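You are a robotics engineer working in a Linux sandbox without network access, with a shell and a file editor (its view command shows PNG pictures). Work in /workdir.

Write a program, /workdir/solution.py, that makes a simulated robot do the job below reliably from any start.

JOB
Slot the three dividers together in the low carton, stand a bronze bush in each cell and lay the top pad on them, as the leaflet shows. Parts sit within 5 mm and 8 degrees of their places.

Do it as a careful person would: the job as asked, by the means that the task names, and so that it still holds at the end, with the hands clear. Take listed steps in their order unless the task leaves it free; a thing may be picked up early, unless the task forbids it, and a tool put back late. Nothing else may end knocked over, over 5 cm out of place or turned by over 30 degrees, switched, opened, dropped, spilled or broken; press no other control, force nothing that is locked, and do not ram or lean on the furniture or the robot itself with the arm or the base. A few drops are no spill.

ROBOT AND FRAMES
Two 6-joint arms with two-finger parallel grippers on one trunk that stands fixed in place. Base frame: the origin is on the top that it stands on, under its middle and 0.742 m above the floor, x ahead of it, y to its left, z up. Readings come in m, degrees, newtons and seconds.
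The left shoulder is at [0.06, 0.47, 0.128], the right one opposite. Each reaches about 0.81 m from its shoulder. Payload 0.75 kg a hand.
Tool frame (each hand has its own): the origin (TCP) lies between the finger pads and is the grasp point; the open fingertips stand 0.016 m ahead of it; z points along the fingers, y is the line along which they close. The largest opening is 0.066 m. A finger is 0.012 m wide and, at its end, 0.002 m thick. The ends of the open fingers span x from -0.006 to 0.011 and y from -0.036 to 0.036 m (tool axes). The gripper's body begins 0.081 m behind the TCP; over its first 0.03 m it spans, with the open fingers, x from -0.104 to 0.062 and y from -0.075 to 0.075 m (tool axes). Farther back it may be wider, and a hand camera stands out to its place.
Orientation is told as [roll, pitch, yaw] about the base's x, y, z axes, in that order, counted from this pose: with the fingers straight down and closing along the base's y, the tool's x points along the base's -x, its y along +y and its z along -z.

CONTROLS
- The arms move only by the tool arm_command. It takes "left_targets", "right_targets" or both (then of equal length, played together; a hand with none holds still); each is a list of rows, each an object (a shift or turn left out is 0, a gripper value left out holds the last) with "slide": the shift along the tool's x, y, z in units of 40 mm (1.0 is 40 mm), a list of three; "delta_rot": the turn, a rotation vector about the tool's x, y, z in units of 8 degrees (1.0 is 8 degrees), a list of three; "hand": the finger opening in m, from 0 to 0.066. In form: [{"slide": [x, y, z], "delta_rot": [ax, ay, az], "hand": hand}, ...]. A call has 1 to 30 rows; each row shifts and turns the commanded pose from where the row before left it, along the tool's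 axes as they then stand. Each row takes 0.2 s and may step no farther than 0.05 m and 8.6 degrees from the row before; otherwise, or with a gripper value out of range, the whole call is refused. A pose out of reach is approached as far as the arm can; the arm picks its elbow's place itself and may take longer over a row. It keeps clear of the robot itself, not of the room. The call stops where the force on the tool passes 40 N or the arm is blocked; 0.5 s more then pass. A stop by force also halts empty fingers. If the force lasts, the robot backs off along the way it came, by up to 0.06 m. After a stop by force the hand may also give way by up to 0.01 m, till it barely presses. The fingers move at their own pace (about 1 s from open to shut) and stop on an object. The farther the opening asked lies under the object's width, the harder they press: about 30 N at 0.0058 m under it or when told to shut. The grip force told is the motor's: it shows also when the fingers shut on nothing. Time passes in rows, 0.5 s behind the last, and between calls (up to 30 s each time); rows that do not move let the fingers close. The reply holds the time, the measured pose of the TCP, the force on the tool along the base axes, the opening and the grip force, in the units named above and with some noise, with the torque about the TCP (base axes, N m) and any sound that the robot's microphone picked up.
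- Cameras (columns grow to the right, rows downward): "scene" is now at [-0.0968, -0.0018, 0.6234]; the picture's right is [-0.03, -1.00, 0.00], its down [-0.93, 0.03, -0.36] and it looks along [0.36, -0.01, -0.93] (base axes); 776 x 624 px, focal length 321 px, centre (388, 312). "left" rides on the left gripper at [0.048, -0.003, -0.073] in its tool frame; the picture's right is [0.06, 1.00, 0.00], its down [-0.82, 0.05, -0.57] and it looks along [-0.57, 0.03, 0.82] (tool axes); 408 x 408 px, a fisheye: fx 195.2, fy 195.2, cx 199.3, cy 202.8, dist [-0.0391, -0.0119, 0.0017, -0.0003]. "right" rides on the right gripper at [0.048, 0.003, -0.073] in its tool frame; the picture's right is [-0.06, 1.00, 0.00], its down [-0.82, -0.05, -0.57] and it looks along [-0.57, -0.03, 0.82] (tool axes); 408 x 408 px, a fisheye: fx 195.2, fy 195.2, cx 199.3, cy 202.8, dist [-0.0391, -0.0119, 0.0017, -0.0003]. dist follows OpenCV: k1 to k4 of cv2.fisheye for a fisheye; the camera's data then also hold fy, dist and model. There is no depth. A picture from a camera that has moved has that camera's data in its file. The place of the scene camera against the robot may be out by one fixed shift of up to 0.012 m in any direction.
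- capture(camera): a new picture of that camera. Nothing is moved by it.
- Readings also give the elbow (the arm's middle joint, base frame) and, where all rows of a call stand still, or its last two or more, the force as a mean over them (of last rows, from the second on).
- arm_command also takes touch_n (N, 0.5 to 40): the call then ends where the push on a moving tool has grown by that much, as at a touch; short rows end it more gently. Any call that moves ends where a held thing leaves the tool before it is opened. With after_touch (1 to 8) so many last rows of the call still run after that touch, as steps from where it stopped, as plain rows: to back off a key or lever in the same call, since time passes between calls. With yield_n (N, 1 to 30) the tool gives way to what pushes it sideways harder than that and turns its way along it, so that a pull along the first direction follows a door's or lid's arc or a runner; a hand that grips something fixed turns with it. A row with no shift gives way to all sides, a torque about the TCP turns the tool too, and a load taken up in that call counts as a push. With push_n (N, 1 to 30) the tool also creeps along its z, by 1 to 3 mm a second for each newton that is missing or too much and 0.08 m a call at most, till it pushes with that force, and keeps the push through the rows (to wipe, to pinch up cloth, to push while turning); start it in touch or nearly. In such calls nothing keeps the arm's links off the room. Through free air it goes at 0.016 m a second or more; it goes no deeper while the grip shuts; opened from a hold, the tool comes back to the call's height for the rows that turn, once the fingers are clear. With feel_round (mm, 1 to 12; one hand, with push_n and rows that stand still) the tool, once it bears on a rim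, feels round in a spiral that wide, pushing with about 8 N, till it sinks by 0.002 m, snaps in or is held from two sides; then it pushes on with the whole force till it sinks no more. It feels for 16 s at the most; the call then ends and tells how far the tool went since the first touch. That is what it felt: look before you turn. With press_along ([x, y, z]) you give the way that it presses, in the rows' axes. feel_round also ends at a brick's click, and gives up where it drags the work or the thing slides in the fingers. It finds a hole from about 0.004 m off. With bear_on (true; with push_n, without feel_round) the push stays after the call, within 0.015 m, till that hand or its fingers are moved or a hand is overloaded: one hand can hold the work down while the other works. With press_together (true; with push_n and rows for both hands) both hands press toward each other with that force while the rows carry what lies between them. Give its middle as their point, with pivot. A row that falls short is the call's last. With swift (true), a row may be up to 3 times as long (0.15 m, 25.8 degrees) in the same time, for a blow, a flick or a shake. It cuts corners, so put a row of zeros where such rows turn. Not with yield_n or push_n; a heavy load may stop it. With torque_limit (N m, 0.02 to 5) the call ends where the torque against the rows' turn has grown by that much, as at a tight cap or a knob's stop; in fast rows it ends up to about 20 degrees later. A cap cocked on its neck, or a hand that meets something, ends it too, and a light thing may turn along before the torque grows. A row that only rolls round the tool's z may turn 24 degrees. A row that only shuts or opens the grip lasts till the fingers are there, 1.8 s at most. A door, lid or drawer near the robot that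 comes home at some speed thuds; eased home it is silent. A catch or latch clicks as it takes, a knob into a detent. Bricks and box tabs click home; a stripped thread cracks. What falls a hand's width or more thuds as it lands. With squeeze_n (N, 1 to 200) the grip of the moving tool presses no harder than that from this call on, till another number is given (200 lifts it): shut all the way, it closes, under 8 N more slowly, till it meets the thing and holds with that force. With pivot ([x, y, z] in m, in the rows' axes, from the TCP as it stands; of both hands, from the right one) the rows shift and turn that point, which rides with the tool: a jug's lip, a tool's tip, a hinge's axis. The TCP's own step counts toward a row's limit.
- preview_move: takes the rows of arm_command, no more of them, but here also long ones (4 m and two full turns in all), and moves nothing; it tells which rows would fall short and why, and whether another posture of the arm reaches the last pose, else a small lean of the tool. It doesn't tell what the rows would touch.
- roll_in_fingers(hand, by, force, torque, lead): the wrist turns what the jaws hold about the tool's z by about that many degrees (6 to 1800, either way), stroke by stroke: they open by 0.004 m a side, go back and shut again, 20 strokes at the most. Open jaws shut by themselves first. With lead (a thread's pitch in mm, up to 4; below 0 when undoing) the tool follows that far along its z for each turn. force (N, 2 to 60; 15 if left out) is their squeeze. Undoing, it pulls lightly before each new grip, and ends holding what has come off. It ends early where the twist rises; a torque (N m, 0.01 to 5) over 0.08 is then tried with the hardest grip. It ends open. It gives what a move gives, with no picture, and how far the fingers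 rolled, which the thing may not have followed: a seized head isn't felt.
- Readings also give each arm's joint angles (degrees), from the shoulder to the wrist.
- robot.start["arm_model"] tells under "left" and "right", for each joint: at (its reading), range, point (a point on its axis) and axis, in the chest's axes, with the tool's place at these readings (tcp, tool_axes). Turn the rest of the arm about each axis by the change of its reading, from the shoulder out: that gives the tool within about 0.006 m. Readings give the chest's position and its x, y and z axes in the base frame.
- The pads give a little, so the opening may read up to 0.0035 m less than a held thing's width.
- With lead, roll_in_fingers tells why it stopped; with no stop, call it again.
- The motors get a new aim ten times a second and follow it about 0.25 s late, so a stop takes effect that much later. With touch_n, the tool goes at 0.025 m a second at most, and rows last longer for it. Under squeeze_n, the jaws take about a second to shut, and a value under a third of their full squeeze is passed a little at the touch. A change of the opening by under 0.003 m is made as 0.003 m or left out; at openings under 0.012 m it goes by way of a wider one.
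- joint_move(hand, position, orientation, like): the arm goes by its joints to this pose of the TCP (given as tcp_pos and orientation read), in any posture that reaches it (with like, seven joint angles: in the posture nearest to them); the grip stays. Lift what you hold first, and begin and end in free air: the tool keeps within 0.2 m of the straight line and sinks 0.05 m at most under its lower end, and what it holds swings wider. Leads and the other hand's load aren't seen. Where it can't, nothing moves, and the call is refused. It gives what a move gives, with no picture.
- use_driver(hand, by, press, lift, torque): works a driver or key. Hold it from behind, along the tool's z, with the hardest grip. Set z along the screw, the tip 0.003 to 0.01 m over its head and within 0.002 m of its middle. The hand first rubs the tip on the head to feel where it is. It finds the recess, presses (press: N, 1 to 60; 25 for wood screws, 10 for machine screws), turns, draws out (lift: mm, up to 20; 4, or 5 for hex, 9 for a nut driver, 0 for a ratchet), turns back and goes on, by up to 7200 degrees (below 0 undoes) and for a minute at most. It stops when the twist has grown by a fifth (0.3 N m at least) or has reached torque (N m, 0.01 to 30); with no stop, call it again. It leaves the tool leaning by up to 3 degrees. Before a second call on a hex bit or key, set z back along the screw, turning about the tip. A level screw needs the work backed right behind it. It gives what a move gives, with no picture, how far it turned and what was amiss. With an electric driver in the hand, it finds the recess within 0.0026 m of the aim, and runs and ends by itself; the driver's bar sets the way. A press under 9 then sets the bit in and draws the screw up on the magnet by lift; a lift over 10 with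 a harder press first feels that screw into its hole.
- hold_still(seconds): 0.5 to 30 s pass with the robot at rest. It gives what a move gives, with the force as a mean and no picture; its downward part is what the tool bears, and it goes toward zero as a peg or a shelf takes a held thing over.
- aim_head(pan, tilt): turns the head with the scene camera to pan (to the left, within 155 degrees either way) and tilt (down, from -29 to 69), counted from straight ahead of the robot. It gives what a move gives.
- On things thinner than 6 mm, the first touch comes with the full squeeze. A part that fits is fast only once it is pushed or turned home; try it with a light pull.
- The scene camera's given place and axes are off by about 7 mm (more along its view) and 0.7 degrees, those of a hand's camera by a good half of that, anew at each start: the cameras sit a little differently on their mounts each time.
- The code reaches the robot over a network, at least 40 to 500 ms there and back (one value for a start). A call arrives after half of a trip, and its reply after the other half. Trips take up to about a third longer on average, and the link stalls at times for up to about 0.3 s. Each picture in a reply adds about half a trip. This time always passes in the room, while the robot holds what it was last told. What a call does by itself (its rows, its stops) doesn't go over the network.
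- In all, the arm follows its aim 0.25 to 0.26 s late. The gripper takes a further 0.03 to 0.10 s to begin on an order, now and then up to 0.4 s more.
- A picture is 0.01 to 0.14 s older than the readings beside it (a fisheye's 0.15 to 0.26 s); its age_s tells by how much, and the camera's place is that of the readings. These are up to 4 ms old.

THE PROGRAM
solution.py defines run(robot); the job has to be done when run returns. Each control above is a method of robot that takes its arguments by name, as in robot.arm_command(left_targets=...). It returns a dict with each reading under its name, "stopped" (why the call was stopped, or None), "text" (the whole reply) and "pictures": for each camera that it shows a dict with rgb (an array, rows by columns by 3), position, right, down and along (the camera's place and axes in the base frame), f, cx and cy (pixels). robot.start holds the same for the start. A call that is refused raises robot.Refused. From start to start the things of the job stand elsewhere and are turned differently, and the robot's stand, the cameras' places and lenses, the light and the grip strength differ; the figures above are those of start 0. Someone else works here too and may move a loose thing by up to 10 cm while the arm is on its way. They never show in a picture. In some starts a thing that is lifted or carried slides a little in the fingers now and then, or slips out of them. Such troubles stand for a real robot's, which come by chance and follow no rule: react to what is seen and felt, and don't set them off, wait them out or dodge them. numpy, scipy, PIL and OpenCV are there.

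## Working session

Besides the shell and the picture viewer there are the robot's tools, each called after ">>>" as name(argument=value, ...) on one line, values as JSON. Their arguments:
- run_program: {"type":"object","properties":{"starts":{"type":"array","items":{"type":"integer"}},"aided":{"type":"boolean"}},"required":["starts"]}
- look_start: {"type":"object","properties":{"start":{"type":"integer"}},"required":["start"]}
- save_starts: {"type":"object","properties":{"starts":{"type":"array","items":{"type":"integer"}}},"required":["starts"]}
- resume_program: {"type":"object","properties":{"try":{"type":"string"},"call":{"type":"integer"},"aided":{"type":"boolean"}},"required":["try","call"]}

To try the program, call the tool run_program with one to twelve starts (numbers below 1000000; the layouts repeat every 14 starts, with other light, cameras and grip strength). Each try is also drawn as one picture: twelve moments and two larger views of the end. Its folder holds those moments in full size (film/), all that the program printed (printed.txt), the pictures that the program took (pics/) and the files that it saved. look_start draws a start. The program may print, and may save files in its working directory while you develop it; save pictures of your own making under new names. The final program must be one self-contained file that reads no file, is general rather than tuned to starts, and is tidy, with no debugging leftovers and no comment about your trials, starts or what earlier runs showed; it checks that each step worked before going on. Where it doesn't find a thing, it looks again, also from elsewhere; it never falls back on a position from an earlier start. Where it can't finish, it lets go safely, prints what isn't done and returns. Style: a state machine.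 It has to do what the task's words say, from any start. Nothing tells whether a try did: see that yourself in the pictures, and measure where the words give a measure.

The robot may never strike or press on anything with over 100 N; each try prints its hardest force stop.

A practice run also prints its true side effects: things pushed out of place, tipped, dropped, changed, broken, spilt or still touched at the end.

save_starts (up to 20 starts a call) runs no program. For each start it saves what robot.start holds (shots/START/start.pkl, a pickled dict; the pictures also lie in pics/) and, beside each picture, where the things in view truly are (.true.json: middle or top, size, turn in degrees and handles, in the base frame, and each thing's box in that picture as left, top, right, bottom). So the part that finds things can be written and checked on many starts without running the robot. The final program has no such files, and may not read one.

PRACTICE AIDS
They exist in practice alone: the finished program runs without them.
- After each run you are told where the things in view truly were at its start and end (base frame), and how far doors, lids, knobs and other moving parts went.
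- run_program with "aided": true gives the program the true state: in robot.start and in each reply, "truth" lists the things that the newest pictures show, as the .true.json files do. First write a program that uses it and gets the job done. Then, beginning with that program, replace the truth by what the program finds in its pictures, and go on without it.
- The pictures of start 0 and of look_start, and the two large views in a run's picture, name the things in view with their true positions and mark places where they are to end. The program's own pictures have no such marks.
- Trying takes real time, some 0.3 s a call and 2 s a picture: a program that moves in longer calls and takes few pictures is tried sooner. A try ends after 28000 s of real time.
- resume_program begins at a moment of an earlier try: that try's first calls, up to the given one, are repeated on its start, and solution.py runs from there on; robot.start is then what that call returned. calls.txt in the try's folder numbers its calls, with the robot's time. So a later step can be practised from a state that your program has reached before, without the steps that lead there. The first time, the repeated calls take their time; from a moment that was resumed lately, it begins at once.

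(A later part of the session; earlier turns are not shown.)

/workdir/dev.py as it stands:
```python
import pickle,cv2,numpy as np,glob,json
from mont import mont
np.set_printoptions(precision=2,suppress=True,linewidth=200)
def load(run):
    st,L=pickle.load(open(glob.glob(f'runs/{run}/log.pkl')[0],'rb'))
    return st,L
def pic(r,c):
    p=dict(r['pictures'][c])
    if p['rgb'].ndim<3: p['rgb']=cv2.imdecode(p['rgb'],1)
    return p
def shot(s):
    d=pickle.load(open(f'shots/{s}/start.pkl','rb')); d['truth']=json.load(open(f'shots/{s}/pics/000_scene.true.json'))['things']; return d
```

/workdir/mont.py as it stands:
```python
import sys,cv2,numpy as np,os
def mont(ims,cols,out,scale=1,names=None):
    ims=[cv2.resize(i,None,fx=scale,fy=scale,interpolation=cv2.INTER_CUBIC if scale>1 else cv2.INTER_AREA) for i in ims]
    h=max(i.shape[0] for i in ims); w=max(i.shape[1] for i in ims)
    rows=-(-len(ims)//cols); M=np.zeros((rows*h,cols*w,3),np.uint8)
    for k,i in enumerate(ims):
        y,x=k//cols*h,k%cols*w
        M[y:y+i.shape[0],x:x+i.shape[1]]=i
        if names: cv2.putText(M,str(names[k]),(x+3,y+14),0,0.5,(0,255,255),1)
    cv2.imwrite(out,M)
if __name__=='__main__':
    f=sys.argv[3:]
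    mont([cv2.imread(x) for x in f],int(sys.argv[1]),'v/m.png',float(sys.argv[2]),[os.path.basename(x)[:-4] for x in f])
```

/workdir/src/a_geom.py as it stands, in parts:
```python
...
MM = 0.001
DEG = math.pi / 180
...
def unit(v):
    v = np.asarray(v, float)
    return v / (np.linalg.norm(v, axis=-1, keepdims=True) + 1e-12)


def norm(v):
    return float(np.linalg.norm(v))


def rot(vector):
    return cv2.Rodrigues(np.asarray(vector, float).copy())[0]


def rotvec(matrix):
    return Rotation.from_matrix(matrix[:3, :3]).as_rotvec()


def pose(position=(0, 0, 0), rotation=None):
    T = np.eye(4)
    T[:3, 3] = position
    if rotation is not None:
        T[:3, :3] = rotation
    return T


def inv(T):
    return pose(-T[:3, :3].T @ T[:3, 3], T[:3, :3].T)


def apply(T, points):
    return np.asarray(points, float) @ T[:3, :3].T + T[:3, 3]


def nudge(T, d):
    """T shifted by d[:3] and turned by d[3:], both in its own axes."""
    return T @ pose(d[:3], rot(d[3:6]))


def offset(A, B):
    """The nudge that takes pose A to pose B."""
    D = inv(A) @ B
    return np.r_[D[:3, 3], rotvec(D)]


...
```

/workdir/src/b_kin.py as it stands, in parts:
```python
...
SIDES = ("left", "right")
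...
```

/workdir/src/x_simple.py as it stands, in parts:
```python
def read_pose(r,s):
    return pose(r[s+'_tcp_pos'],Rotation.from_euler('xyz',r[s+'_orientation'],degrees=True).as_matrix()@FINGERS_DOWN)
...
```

View /workdir/v/m.png

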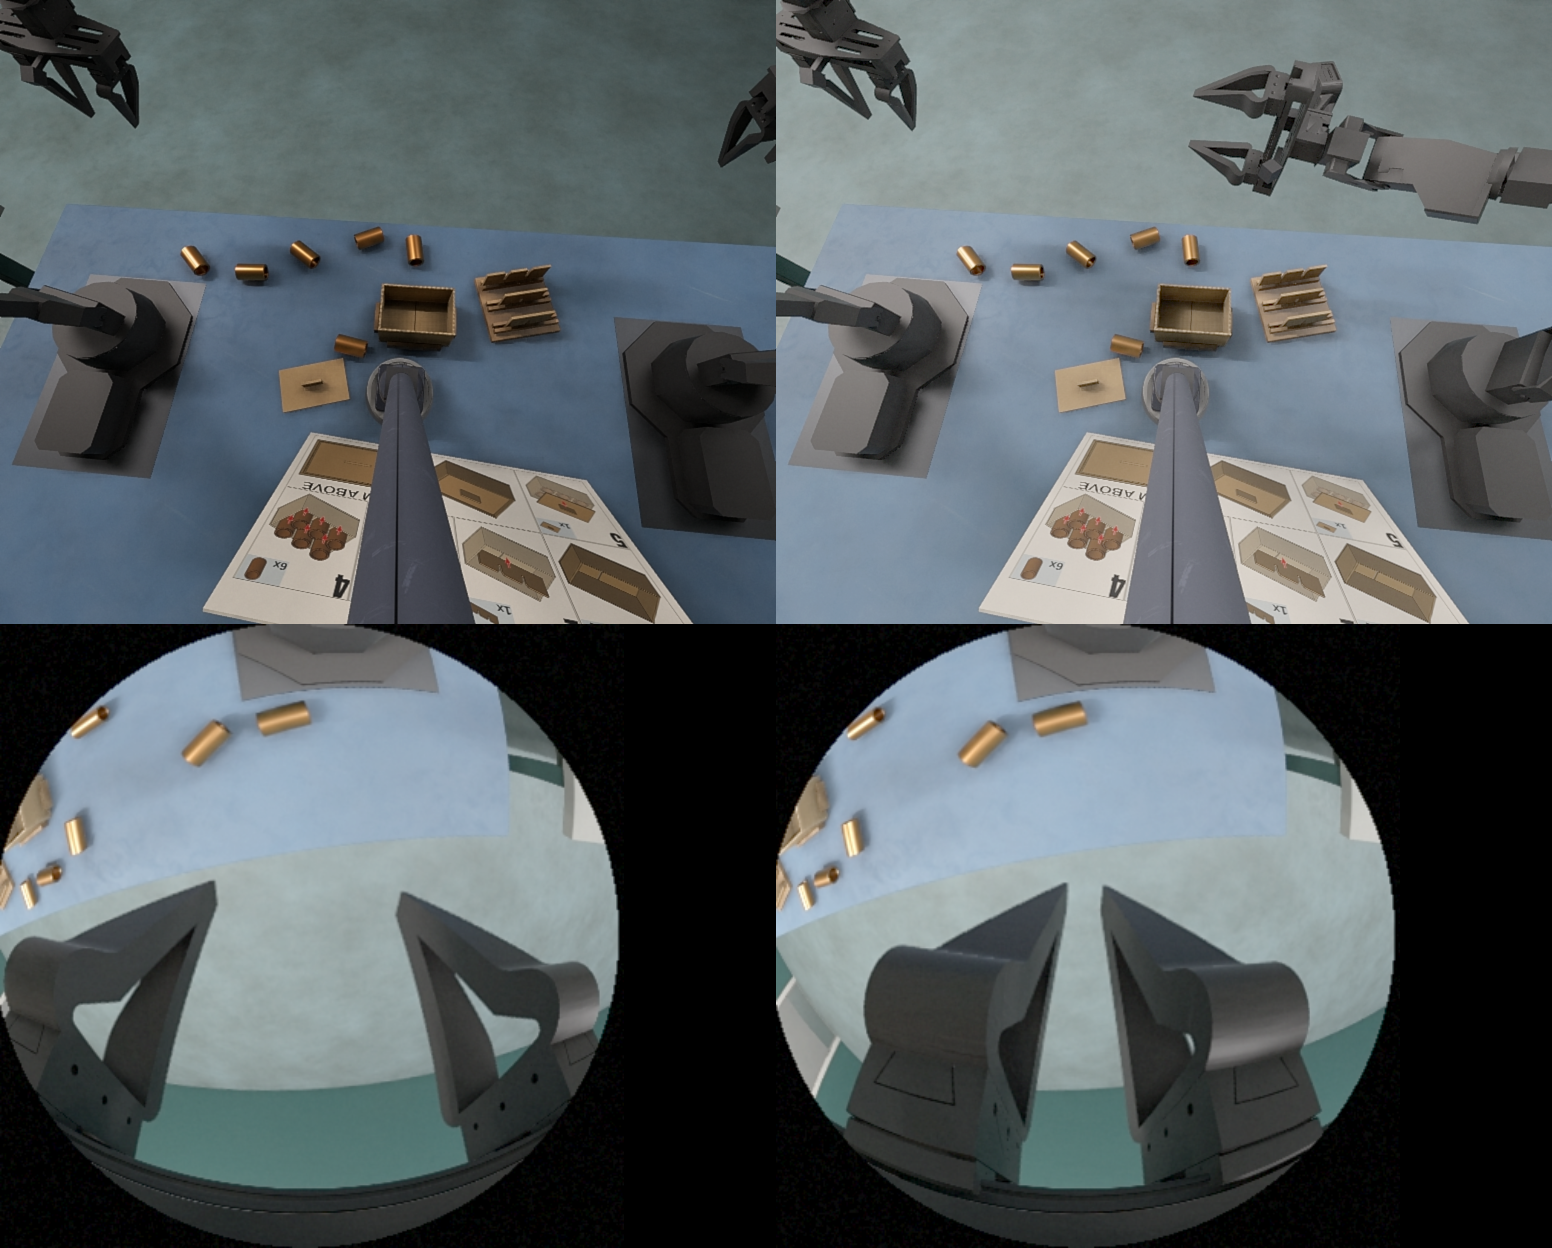

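```bash
cd /workdir; cat > src/c_pic.py <<'E'

# --------------------------------------------------------------------------
# Pictures and the edges in them
# --------------------------------------------------------------------------


def warmth(colour):
    """About -0.25 on the table, 0 on grey, 0.3 on card and 0.6 on bronze."""
    return (colour[..., 0] - colour[..., 2]) / (colour[..., 0] + colour[..., 2] + 10.0)


def is_warm(colour):
    return np.clip((warmth(colour) - 0.04) / 0.14, 0, 1)


class Picture:
    def __init__(self, data):
        self.rgb = cv2.GaussianBlur(np.asarray(data["rgb"], np.float32), (0, 0), 0.6)
        self.focal = np.array([data["f"], data.get("fy", data["f"])])
        self.centre = np.array([data["cx"], data["cy"]], float)
        self.dist = data.get("dist")
        u, _, vt = np.linalg.svd(np.c_[data["right"], data["down"], data["along"]])
        self.told_pose = pose(data["position"], u @ vt)
        rows, columns = self.rgb.shape[:2]
        self.usable = np.zeros((rows, columns), np.uint8)
        if self.dist is None:
            self.usable[3:-3, 3:-3] = 1
        else:
            cv2.circle(self.usable, (int(data["cx"]), int(data["cy"])), int(0.47 * rows), 1, -1)

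    def _bend(self, angle):
        k, a2 = self.dist, angle * angle
        return 1 + a2 * (k[0] + a2 * (k[1] + a2 * (k[2] + a2 * k[3])))

    def project(self, P):
        """Pixels of points in the camera's frame."""
        if self.dist is None:
            scale = 1 / np.maximum(P[..., 2], 1e-3)
        else:
            r = np.hypot(P[..., 0], P[..., 1]) + 1e-12
            angle = np.minimum(np.arctan2(r, P[..., 2]), 1.6)
            scale = angle * self._bend(angle) / r
        return P[..., :2] * scale[..., None] * self.focal + self.centre

    def rays(self, uv):
        """Unit directions of pixels in the camera's frame."""
        xy = (np.asarray(uv, float) - self.centre) / self.focal
        if self.dist is None:
            return unit(np.concatenate([xy, np.ones_like(xy[..., :1])], -1))
        bent = np.minimum(np.linalg.norm(xy, axis=-1, keepdims=True), 1.3)
        angle = bent
        for _ in range(8):
            angle = bent / self._bend(angle)
        return np.concatenate([unit(xy) * np.sin(angle), np.cos(angle)], -1)

    def slope(self, P, normals):
        """How far each point's pixel moves along its normal for a shift of the point."""
        uv = self.project(P)
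        return np.stack([((self.project(P + 1e-5 * e) - uv) * normals).sum(-1) / 1e-5
                         for e in (X, Y, Z)], -1)

    def across(self, P, tangents):
        """The pixels of edge points and the edge's normals in the picture."""
        uv = self.project(P)
        along = unit(self.project(P + 1e-4 * tangents) - uv)
        return uv, np.c_[-along[:, 1], along[:, 0]]

    def sample(self, uv, image=None):
        image = self.rgb if image is None else image
        grid = np.asarray(uv, np.float32).reshape(len(uv), -1, 2)
        values = cv2.remap(image, grid, None, cv2.INTER_LINEAR, borderMode=cv2.BORDER_CONSTANT)
        return values.reshape(uv.shape[:-1] + image.shape[2:])

    def shows(self, uv):
        rows, columns = self.usable.shape
        return self.usable[np.clip(np.rint(uv[..., 1]), 0, rows - 1).astype(int),
                           np.clip(np.rint(uv[..., 0]), 0, columns - 1).astype(int)] > 0

    def steps(self, uv, normals, reach, liking):
        """The best colour steps along each normal: their offsets in pixels and their weights.

        liking(behind, ahead) rates a step by the colours on its two sides.
        """
        s = np.arange(-reach - 2.5, reach + 2.6, 0.5)
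        line = uv[:, None] + s[None, :, None] * normals[:, None]
        along = np.c_[normals[:, 1], -normals[:, 0]][:, None]
        colour = np.mean([self.sample(line + k * along) for k in (-2.4, -1.2, 0, 1.2, 2.4)], 0)
        colour = ndimage.gaussian_filter1d(colour, 0.8, axis=1, mode="nearest")
        rise = np.linalg.norm(colour[:, 5:-3] - colour[:, 3:-5], axis=-1)
        before, peak, after = rise[:, :-2], rise[:, 1:-1], rise[:, 2:]
        place = s[5:-5] + 0.25 * np.clip((after - before) / np.maximum(2 * peak - before - after, 1e-6), -1, 1)
        contrast = (peak / (colour[:, 5:-5].mean(-1) + 40)) ** 2
        weight = (peak >= before) * (peak > after) * contrast / (contrast + 0.05 ** 2)
        weight = weight * liking(colour[:, 1:-9], colour[:, 9:-1])
        best = np.argsort(-weight, axis=1)[:, :4]
        return np.take_along_axis(place, best, 1), np.take_along_axis(weight, best, 1)


def assign(offsets, weights, moved, blur):
    """For edge points that have moved so far: the way left to their steps, and the trust in it."""
    miss = offsets - moved[:, None]
    w = weights * np.exp(-0.5 * (miss / blur) ** 2)
    total = w.sum(1)
    return (w * miss).sum(1) / (total + 1e-9), total / (total + 0.25)

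E
cat > t2.py <<'E'
exec(''.join(open(f'src/{f}.py').read() for f in ['a_geom','b_kin','c_pic','x_simple']))
from dev import *
data=[] # (key, side, picture, width)
mounts={s:[] for s in SIDES}
for s in range(20):
    if s==7: continue
    d=shot(s)
    for sd in SIDES:
        p=Picture(d['pictures'][sd]); data.append(((s,sd),p,d[sd+'_grip_width'])); mounts[sd].append(inv(read_pose(d,sd))@p.told_pose)
M={sd:nudge(m[0],np.mean([offset(m[0],x) for x in m],0)) for sd,m in mounts.items()}
for sd in SIDES: print(M[sd][:3,3]/MM,rotvec(M[sd])/DEG)
for s in (1,4,6):
    st,L=load(f'004_start{s}')
    for sd in SIDES:
        k=0
        for i,(n,kw,r) in enumerate(L):
            if n=='capture' and kw['camera']==sd and k<4:
                data.append(((s,sd),Picture(pic(r,sd)),L[i-1][2][sd+'_grip_width']));k+=1
print([d[2] for d in data[-8:]])
V=np.array([[12,14,-22],[5,1.5,16],[5,0,16],[-4,0,16],[-16,1,-35]])*MM  # A B C D E
V0=V.copy()
segs=[(0,1,np.linspace(0.1,0.93,16)),(2,3,np.linspace(0.25,0.75,3)),(3,4,np.linspace(0.04,0.95,22))]
def pts(V,w):
    P=[];T=[];S=[]
    for g in(1,-1):
        W=(V+[0,w/2,0])*[1,g,1]
        for a,b,u in segs:
            P.append(W[a]+u[:,None]*(W[b]-W[a])); T.append(np.tile(unit(W[b]-W[a])*g,(len(u),1)))
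    return np.vstack(P),np.vstack(T)
keys=sorted(set(d[0] for d in data)); E=np.zeros((len(keys),6))
def cam(key,E): 
    e=E[keys.index(key)]; m=M[key[1]]; return inv(pose(m[:3,3]+e[:3],rot(e[3:])@m[:3,:3]))
def liking(a,b): 
    a=a.mean(-1);b=b.mean(-1); return np.clip((b-a)/(a+b+10)*5,0,1)**2
for reach,blur in[(25,12),(16,8),(10,4),(6,2),(3,1),(3,0.6)]:
    ms=[]
    for key,p,w in data:
        C=cam(key,E);P,T=pts(V,w);uv,n=p.across(apply(C,P),T@C[:3,:3].T)
        o,wt=p.steps(uv,n,reach,liking); m,tr=assign(o,wt,np.zeros(len(o)),blur); 
        if w<0.02: tr=tr*np.tile(np.arange(41)<16,2)
        ms.append((uv+m[:,None]*n,n,np.sqrt(tr)))
    def res(x):
        V=x[:15].reshape(5,3);E=x[15:].reshape(-1,6)
        r=[((p.project(apply(cam(key,E),pts(V,w)[0]))-uv)*n).sum(1)*tr/0.5 for (key,p,w),(uv,n,tr) in zip(data,ms)]
        return np.concatenate(r+[(E/[2*MM,2*MM,2*MM,.3*DEG,.3*DEG,.3*DEG]).ravel(),((V-V0)/[10*MM,10*MM,3*MM]).ravel(),[(V[1,2]-V[2,2])/1e-4,(V[3,2]-V[2,2])/1e-4,(V[1,0]-V[2,0])/1e-4,(V[3,1]-V[2,1])/1e-4]])
    x=optimize.least_squares(res,np.r_[V.ravel(),E.ravel()],x_scale=1e-3,max_nfev=3).x
    V=x[:15].reshape(5,3);E=x[15:].reshape(-1,6); print(reach,np.std(res(x))*0.5,np.mean([m[2] for m in ms]))
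print(V/MM); U=E/[MM,MM,MM,DEG,DEG,DEG]
for sd in SIDES:
    u=U[[k[1]==sd for k in keys]]; print(sd,u.mean(0),u.std(0),abs(u).max(0))
ims=[]
for key,p,w in [data[0],data[5],data[-2]]:
    im=cv2.resize(p.rgb[140:340,60:340,::-1].astype(np.uint8),None,fx=3,fy=3,interpolation=cv2.INTER_CUBIC)
    for u in p.project(apply(cam(key,E),pts(V,w)[0])): cv2.circle(im,tuple(((u-[60,140])*3+1).round().astype(int)),1,(0,0,255),-1)
    for u in p.project(apply(cam(key,E),V+[0,w/2,0])): cv2.circle(im,tuple(((u-[60,140])*3+1).round().astype(int)),2,(0,255,0),-1)
    ims.append(im)
mont(ims[1:],2,'v/m.png')
pickle.dump({k:inv(cam(k,E)) for k in keys},open('mounts.pkl','wb'))
E
time python3 t2.py
```

```text
[ 47.77  -2.27 -72.04] [-28.08 -26.45  83.62]
[ 48.32   1.85 -72.07] [-26.87 -28.54  90.21]
[0.0659, 0.0449, 0.0251, 0.012, 0.0659, 0.0449, 0.0251, 0.012]
25 1.9109389042359195 0.8430062769173163
16 1.0921814774147065 0.8475376089879815
10 1.0390331904119632 0.7561827471582406
6 0.7829089620131022 0.5963029193709325
3 0.40664149207767697 0.5484267850613904
3 0.25266294720885407 0.5245450351565968
[[  0.35  36.28  -1.52]
 [ 28.22 -43.48  15.07]
 [ 28.23  -0.1   15.07]
 [ -0.97  -0.12  15.07]
 [-19.69   5.08 -36.21]]
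left [ 0.73 -0.66 -1.04 -0.24 -0.02 -0.22] [2.68 3.   3.42 0.26 0.14 0.68] [5.64 7.32 6.1  0.73 0.29 1.84]
right [-0.75  0.88  0.7  -0.12 -0.01 -0.08] [3.52 2.04 5.46 0.25 0.23 0.52] [ 7.56  4.16 10.    0.53  0.52  1.12]
real	0m30.168s
user	0m33.318s
sys	0m0.384s
```

View /workdir/v/m.png

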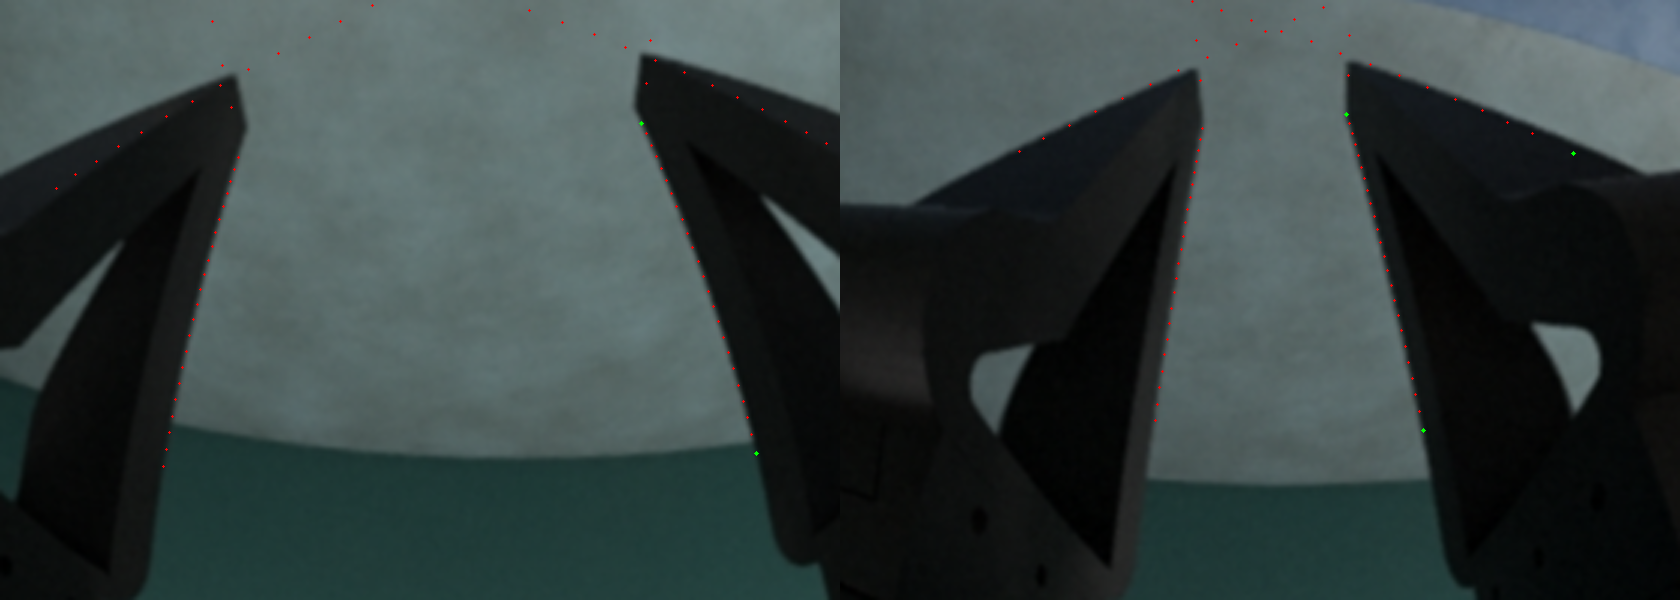

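```bash
cd /workdir; cat > t3.py <<'E'
exec(open('t2.py').read().split("V=np.array")[0])
p=data[0][1]
def tri(a,b,w):
    r=lambda x:np.r_[p.project(apply(inv(M['left']),[x[0],x[3]-x[1],x[2]]))-a,p.project(apply(inv(M['left']),[x[0],x[3]+x[1],x[2]]))-b,(x[1]-w)*1e4]
    return optimize.least_squares(r,[0,w,0,0]).x/MM
print(tri((140.5,168),(263,175),.033),tri((141,182),(259,189),.033),tri((104,315),(289,320),.035),[tri((33,206),(358,222),w) for w in(.05,.06,.07)])
tips={s:[] for s in SIDES}
for key,p,w in data[:38]:
    g=p.rgb.mean(-1); c=[]
    for x0,x1 in((105,175),(230,300)):
        sub=g[135:200,x0:x1]; th=(np.percentile(sub,8)+np.median(sub[:15]))/2
        ys,xs=np.nonzero(sub<th); c.append((xs[ys==ys.min()].mean()+x0,ys.min()+135-.7))
    m=M[key[1]]
    r=lambda x:np.r_[p.project(apply(inv(m),[x[0],x[1]-.0335,x[2]]))-c[0],p.project(apply(inv(m),[x[0],x[1]+.0335,x[2]]))-c[1]]
    tips[key[1]].append(optimize.least_squares(r,[0,0,0.]).x/MM)
for s in SIDES: print(np.array(tips[s]).T.round(1),np.mean(tips[s],0),np.std(tips[s],0))
E
python3 t3.py
```

```text
[ 47.77  -2.27 -72.04] [-28.08 -26.45  83.62]
[ 48.32   1.85 -72.07] [-26.87 -28.54  90.21]
[0.0659, 0.0449, 0.0251, 0.012, 0.0659, 0.0449, 0.0251, 0.012]
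[ 4.22 33.   19.4   2.06] [-4.49 33.   19.27  1.6 ] [-20.21  35.   -50.59   1.44] [array([ 20.46,  50.  , -39.19,  -0.72]), array([ 14.99,  60.  , -32.62,  -0.4 ]), array([  9.53,  70.  , -26.05,  -0.09])]
[[ 5.4 11.2 10.7  6.2  5.   9.5 10.1  5.3 11.3  3.4 25.4  8.8  3.9  7.4  7.1 14.6 10.2 10.7 10.5]
 [-2.5 -1.1 -1.8 -2.1  1.1  5.7 -3.   1.6  2.   6.8  5.9  4.1 -0.1 -1.8  2.2 -2.  -5.5 -1.9 -2.4]
 [18.6 11.3 12.2 17.5 18.6  8.8 12.3 16.3 16.5 58.2  0.4 14.2 19.6 15.2 18.6 12.6 44.1 17.4 10.9]] [ 9.3   0.28 18.06] [ 4.78  3.34 12.38]
[[  5.8   1.3  14.2  10.9   8.2   6.1  11.2  14.8   9.   14.7  10.5   6.1  13.3   1.8   6.5  13.6  13.3  11.2  14.7]
 [  1.4   5.9   2.9  -2.2   0.8  -1.1   1.8  -2.6  -1.9   0.1  -3.1  -2.5   0.4   0.9  -5.1  -2.7  -2.4  -1.7  -2.3]
 [ 20.3 106.8  11.6   7.8  18.2  11.6  16.    7.8  20.8  11.4  15.   23.9  14.   20.3  89.8   9.4  15.6  14.6  16.2]] [ 9.86 -0.7  23.73] [ 4.16  2.52 26.08]
```

```bash
cd /workdir; python3 - <<'E'
s=open('t2.py').read()
s=s.replace("V=np.array([[12,14,-22],[5,1.5,16],[5,0,16],[-4,0,16],[-16,1,-35]])*MM","V=np.array([[19,19,-30],[8.2,0.7,15.4],[8.2,0,15.4],[-0.5,0,15.4],[-15,2,-50]])*MM")
s=s.replace("for reach,blur in[(25,12),(16,8),(10,4),(6,2),(3,1),(3,0.6)]:","""G=np.array(list(itertools.product(np.arange(-10,10.1,1),repeat=3)))*MM
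for key,p,w in data[:38]:
    C=cam(key,E);P,T=pts(V,w);uv,n=p.across(apply(C,P),T@C[:3,:3].T)
    uv=p.project(apply(C,P[None]-G[:,None])); g=np.log(p.rgb.mean(-1)+5)
    wt=np.tile(np.r_[np.linspace(0,1,16),[3,3,3],np.ones(22)],2)
    sc=sum((np.clip(p.sample(uv+k*n,g)-p.sample(uv-k*n,g),-.6,.6)*wt).sum(1) for k in(1.5,3))
    E[keys.index(key),:3]=G[sc.argmax()]
print((E[:,:3]/MM).T)
for reach,blur in[(8,3),(6,2),(3,1),(3,0.6)]:""")
s=s.replace("[2*MM,2*MM,2*MM,.3","[3*MM,3*MM,3*MM,.3").replace("(V[3,1]-V[2,1])/1e-4]","(V[3,1]-V[2,1])/1e-4,(V[1,1]-V[2,1]-.7*MM)/1e-5,(V[0,2]+.03)/1e-5,(V[4,2]+.05)/1e-5]")
open('t2.py','w').write(s)
E
python3 t2.py
```

```text
[ 47.77  -2.27 -72.04] [-28.08 -26.45  83.62]
[ 48.32   1.85 -72.07] [-26.87 -28.54  90.21]
[0.0659, 0.0449, 0.0251, 0.012, 0.0659, 0.0449, 0.0251, 0.012]
[[ 5.  4. -1.  1. -1. -4.  4. -1.  5.  2.  0.  4.  0. -1.  4. -5. -1.  1. -2. -5.  0. -1.  1.  3.  6. -3.  3.  8.  3. -3. -5. -4.  0. -3. -1. -1. -1. -5.]
 [ 2. -1.  1.  0.  1. -3.  2.  3. -2. -1. -5.  1.  3. -1. -1.  3. -2.  2.  2.  0.  1.  3. -4.  2.  0.  0.  2. -1. -2.  4.  1.  2. -2.  3.  2.  2.  2.  2.]
 [-6. -6.  1. -1.  1.  2. -4.  6. -6. -6.  5.  1.  1. -3. -1.  5. -4. -8. -1.  1. -8. -1. -2. -9. -7. -1. -2. -7. -5.  3.  1.  5. -8. -3. -4. -2.  3. -2.]]
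8 0.230525888931038 0.8328163241084
6 0.14011465712476767 0.8393977658251476
3 0.12447624813929885 0.8389813681469728
3 0.12428637971063919 0.8384112705253198
[[ 18.02  22.51 -30.  ]
 [  9.21   0.74  16.62]
 [  9.21   0.04  16.55]
 [ -0.78  -0.07  16.5 ]
 [-25.03   6.63 -50.  ]]
left [ 0.87 -0.55 -0.53 -0.23  0.01 -0.12] [2.78 2.31 3.41 0.19 0.18 0.21] [5.82 6.26 6.46 0.66 0.45 0.46]
right [-0.82  1.12  0.34 -0.07 -0.01  0.05] [3.75 1.96 4.4  0.24 0.19 0.2 ] [7.79 4.86 8.5  0.61 0.49 0.46]
```

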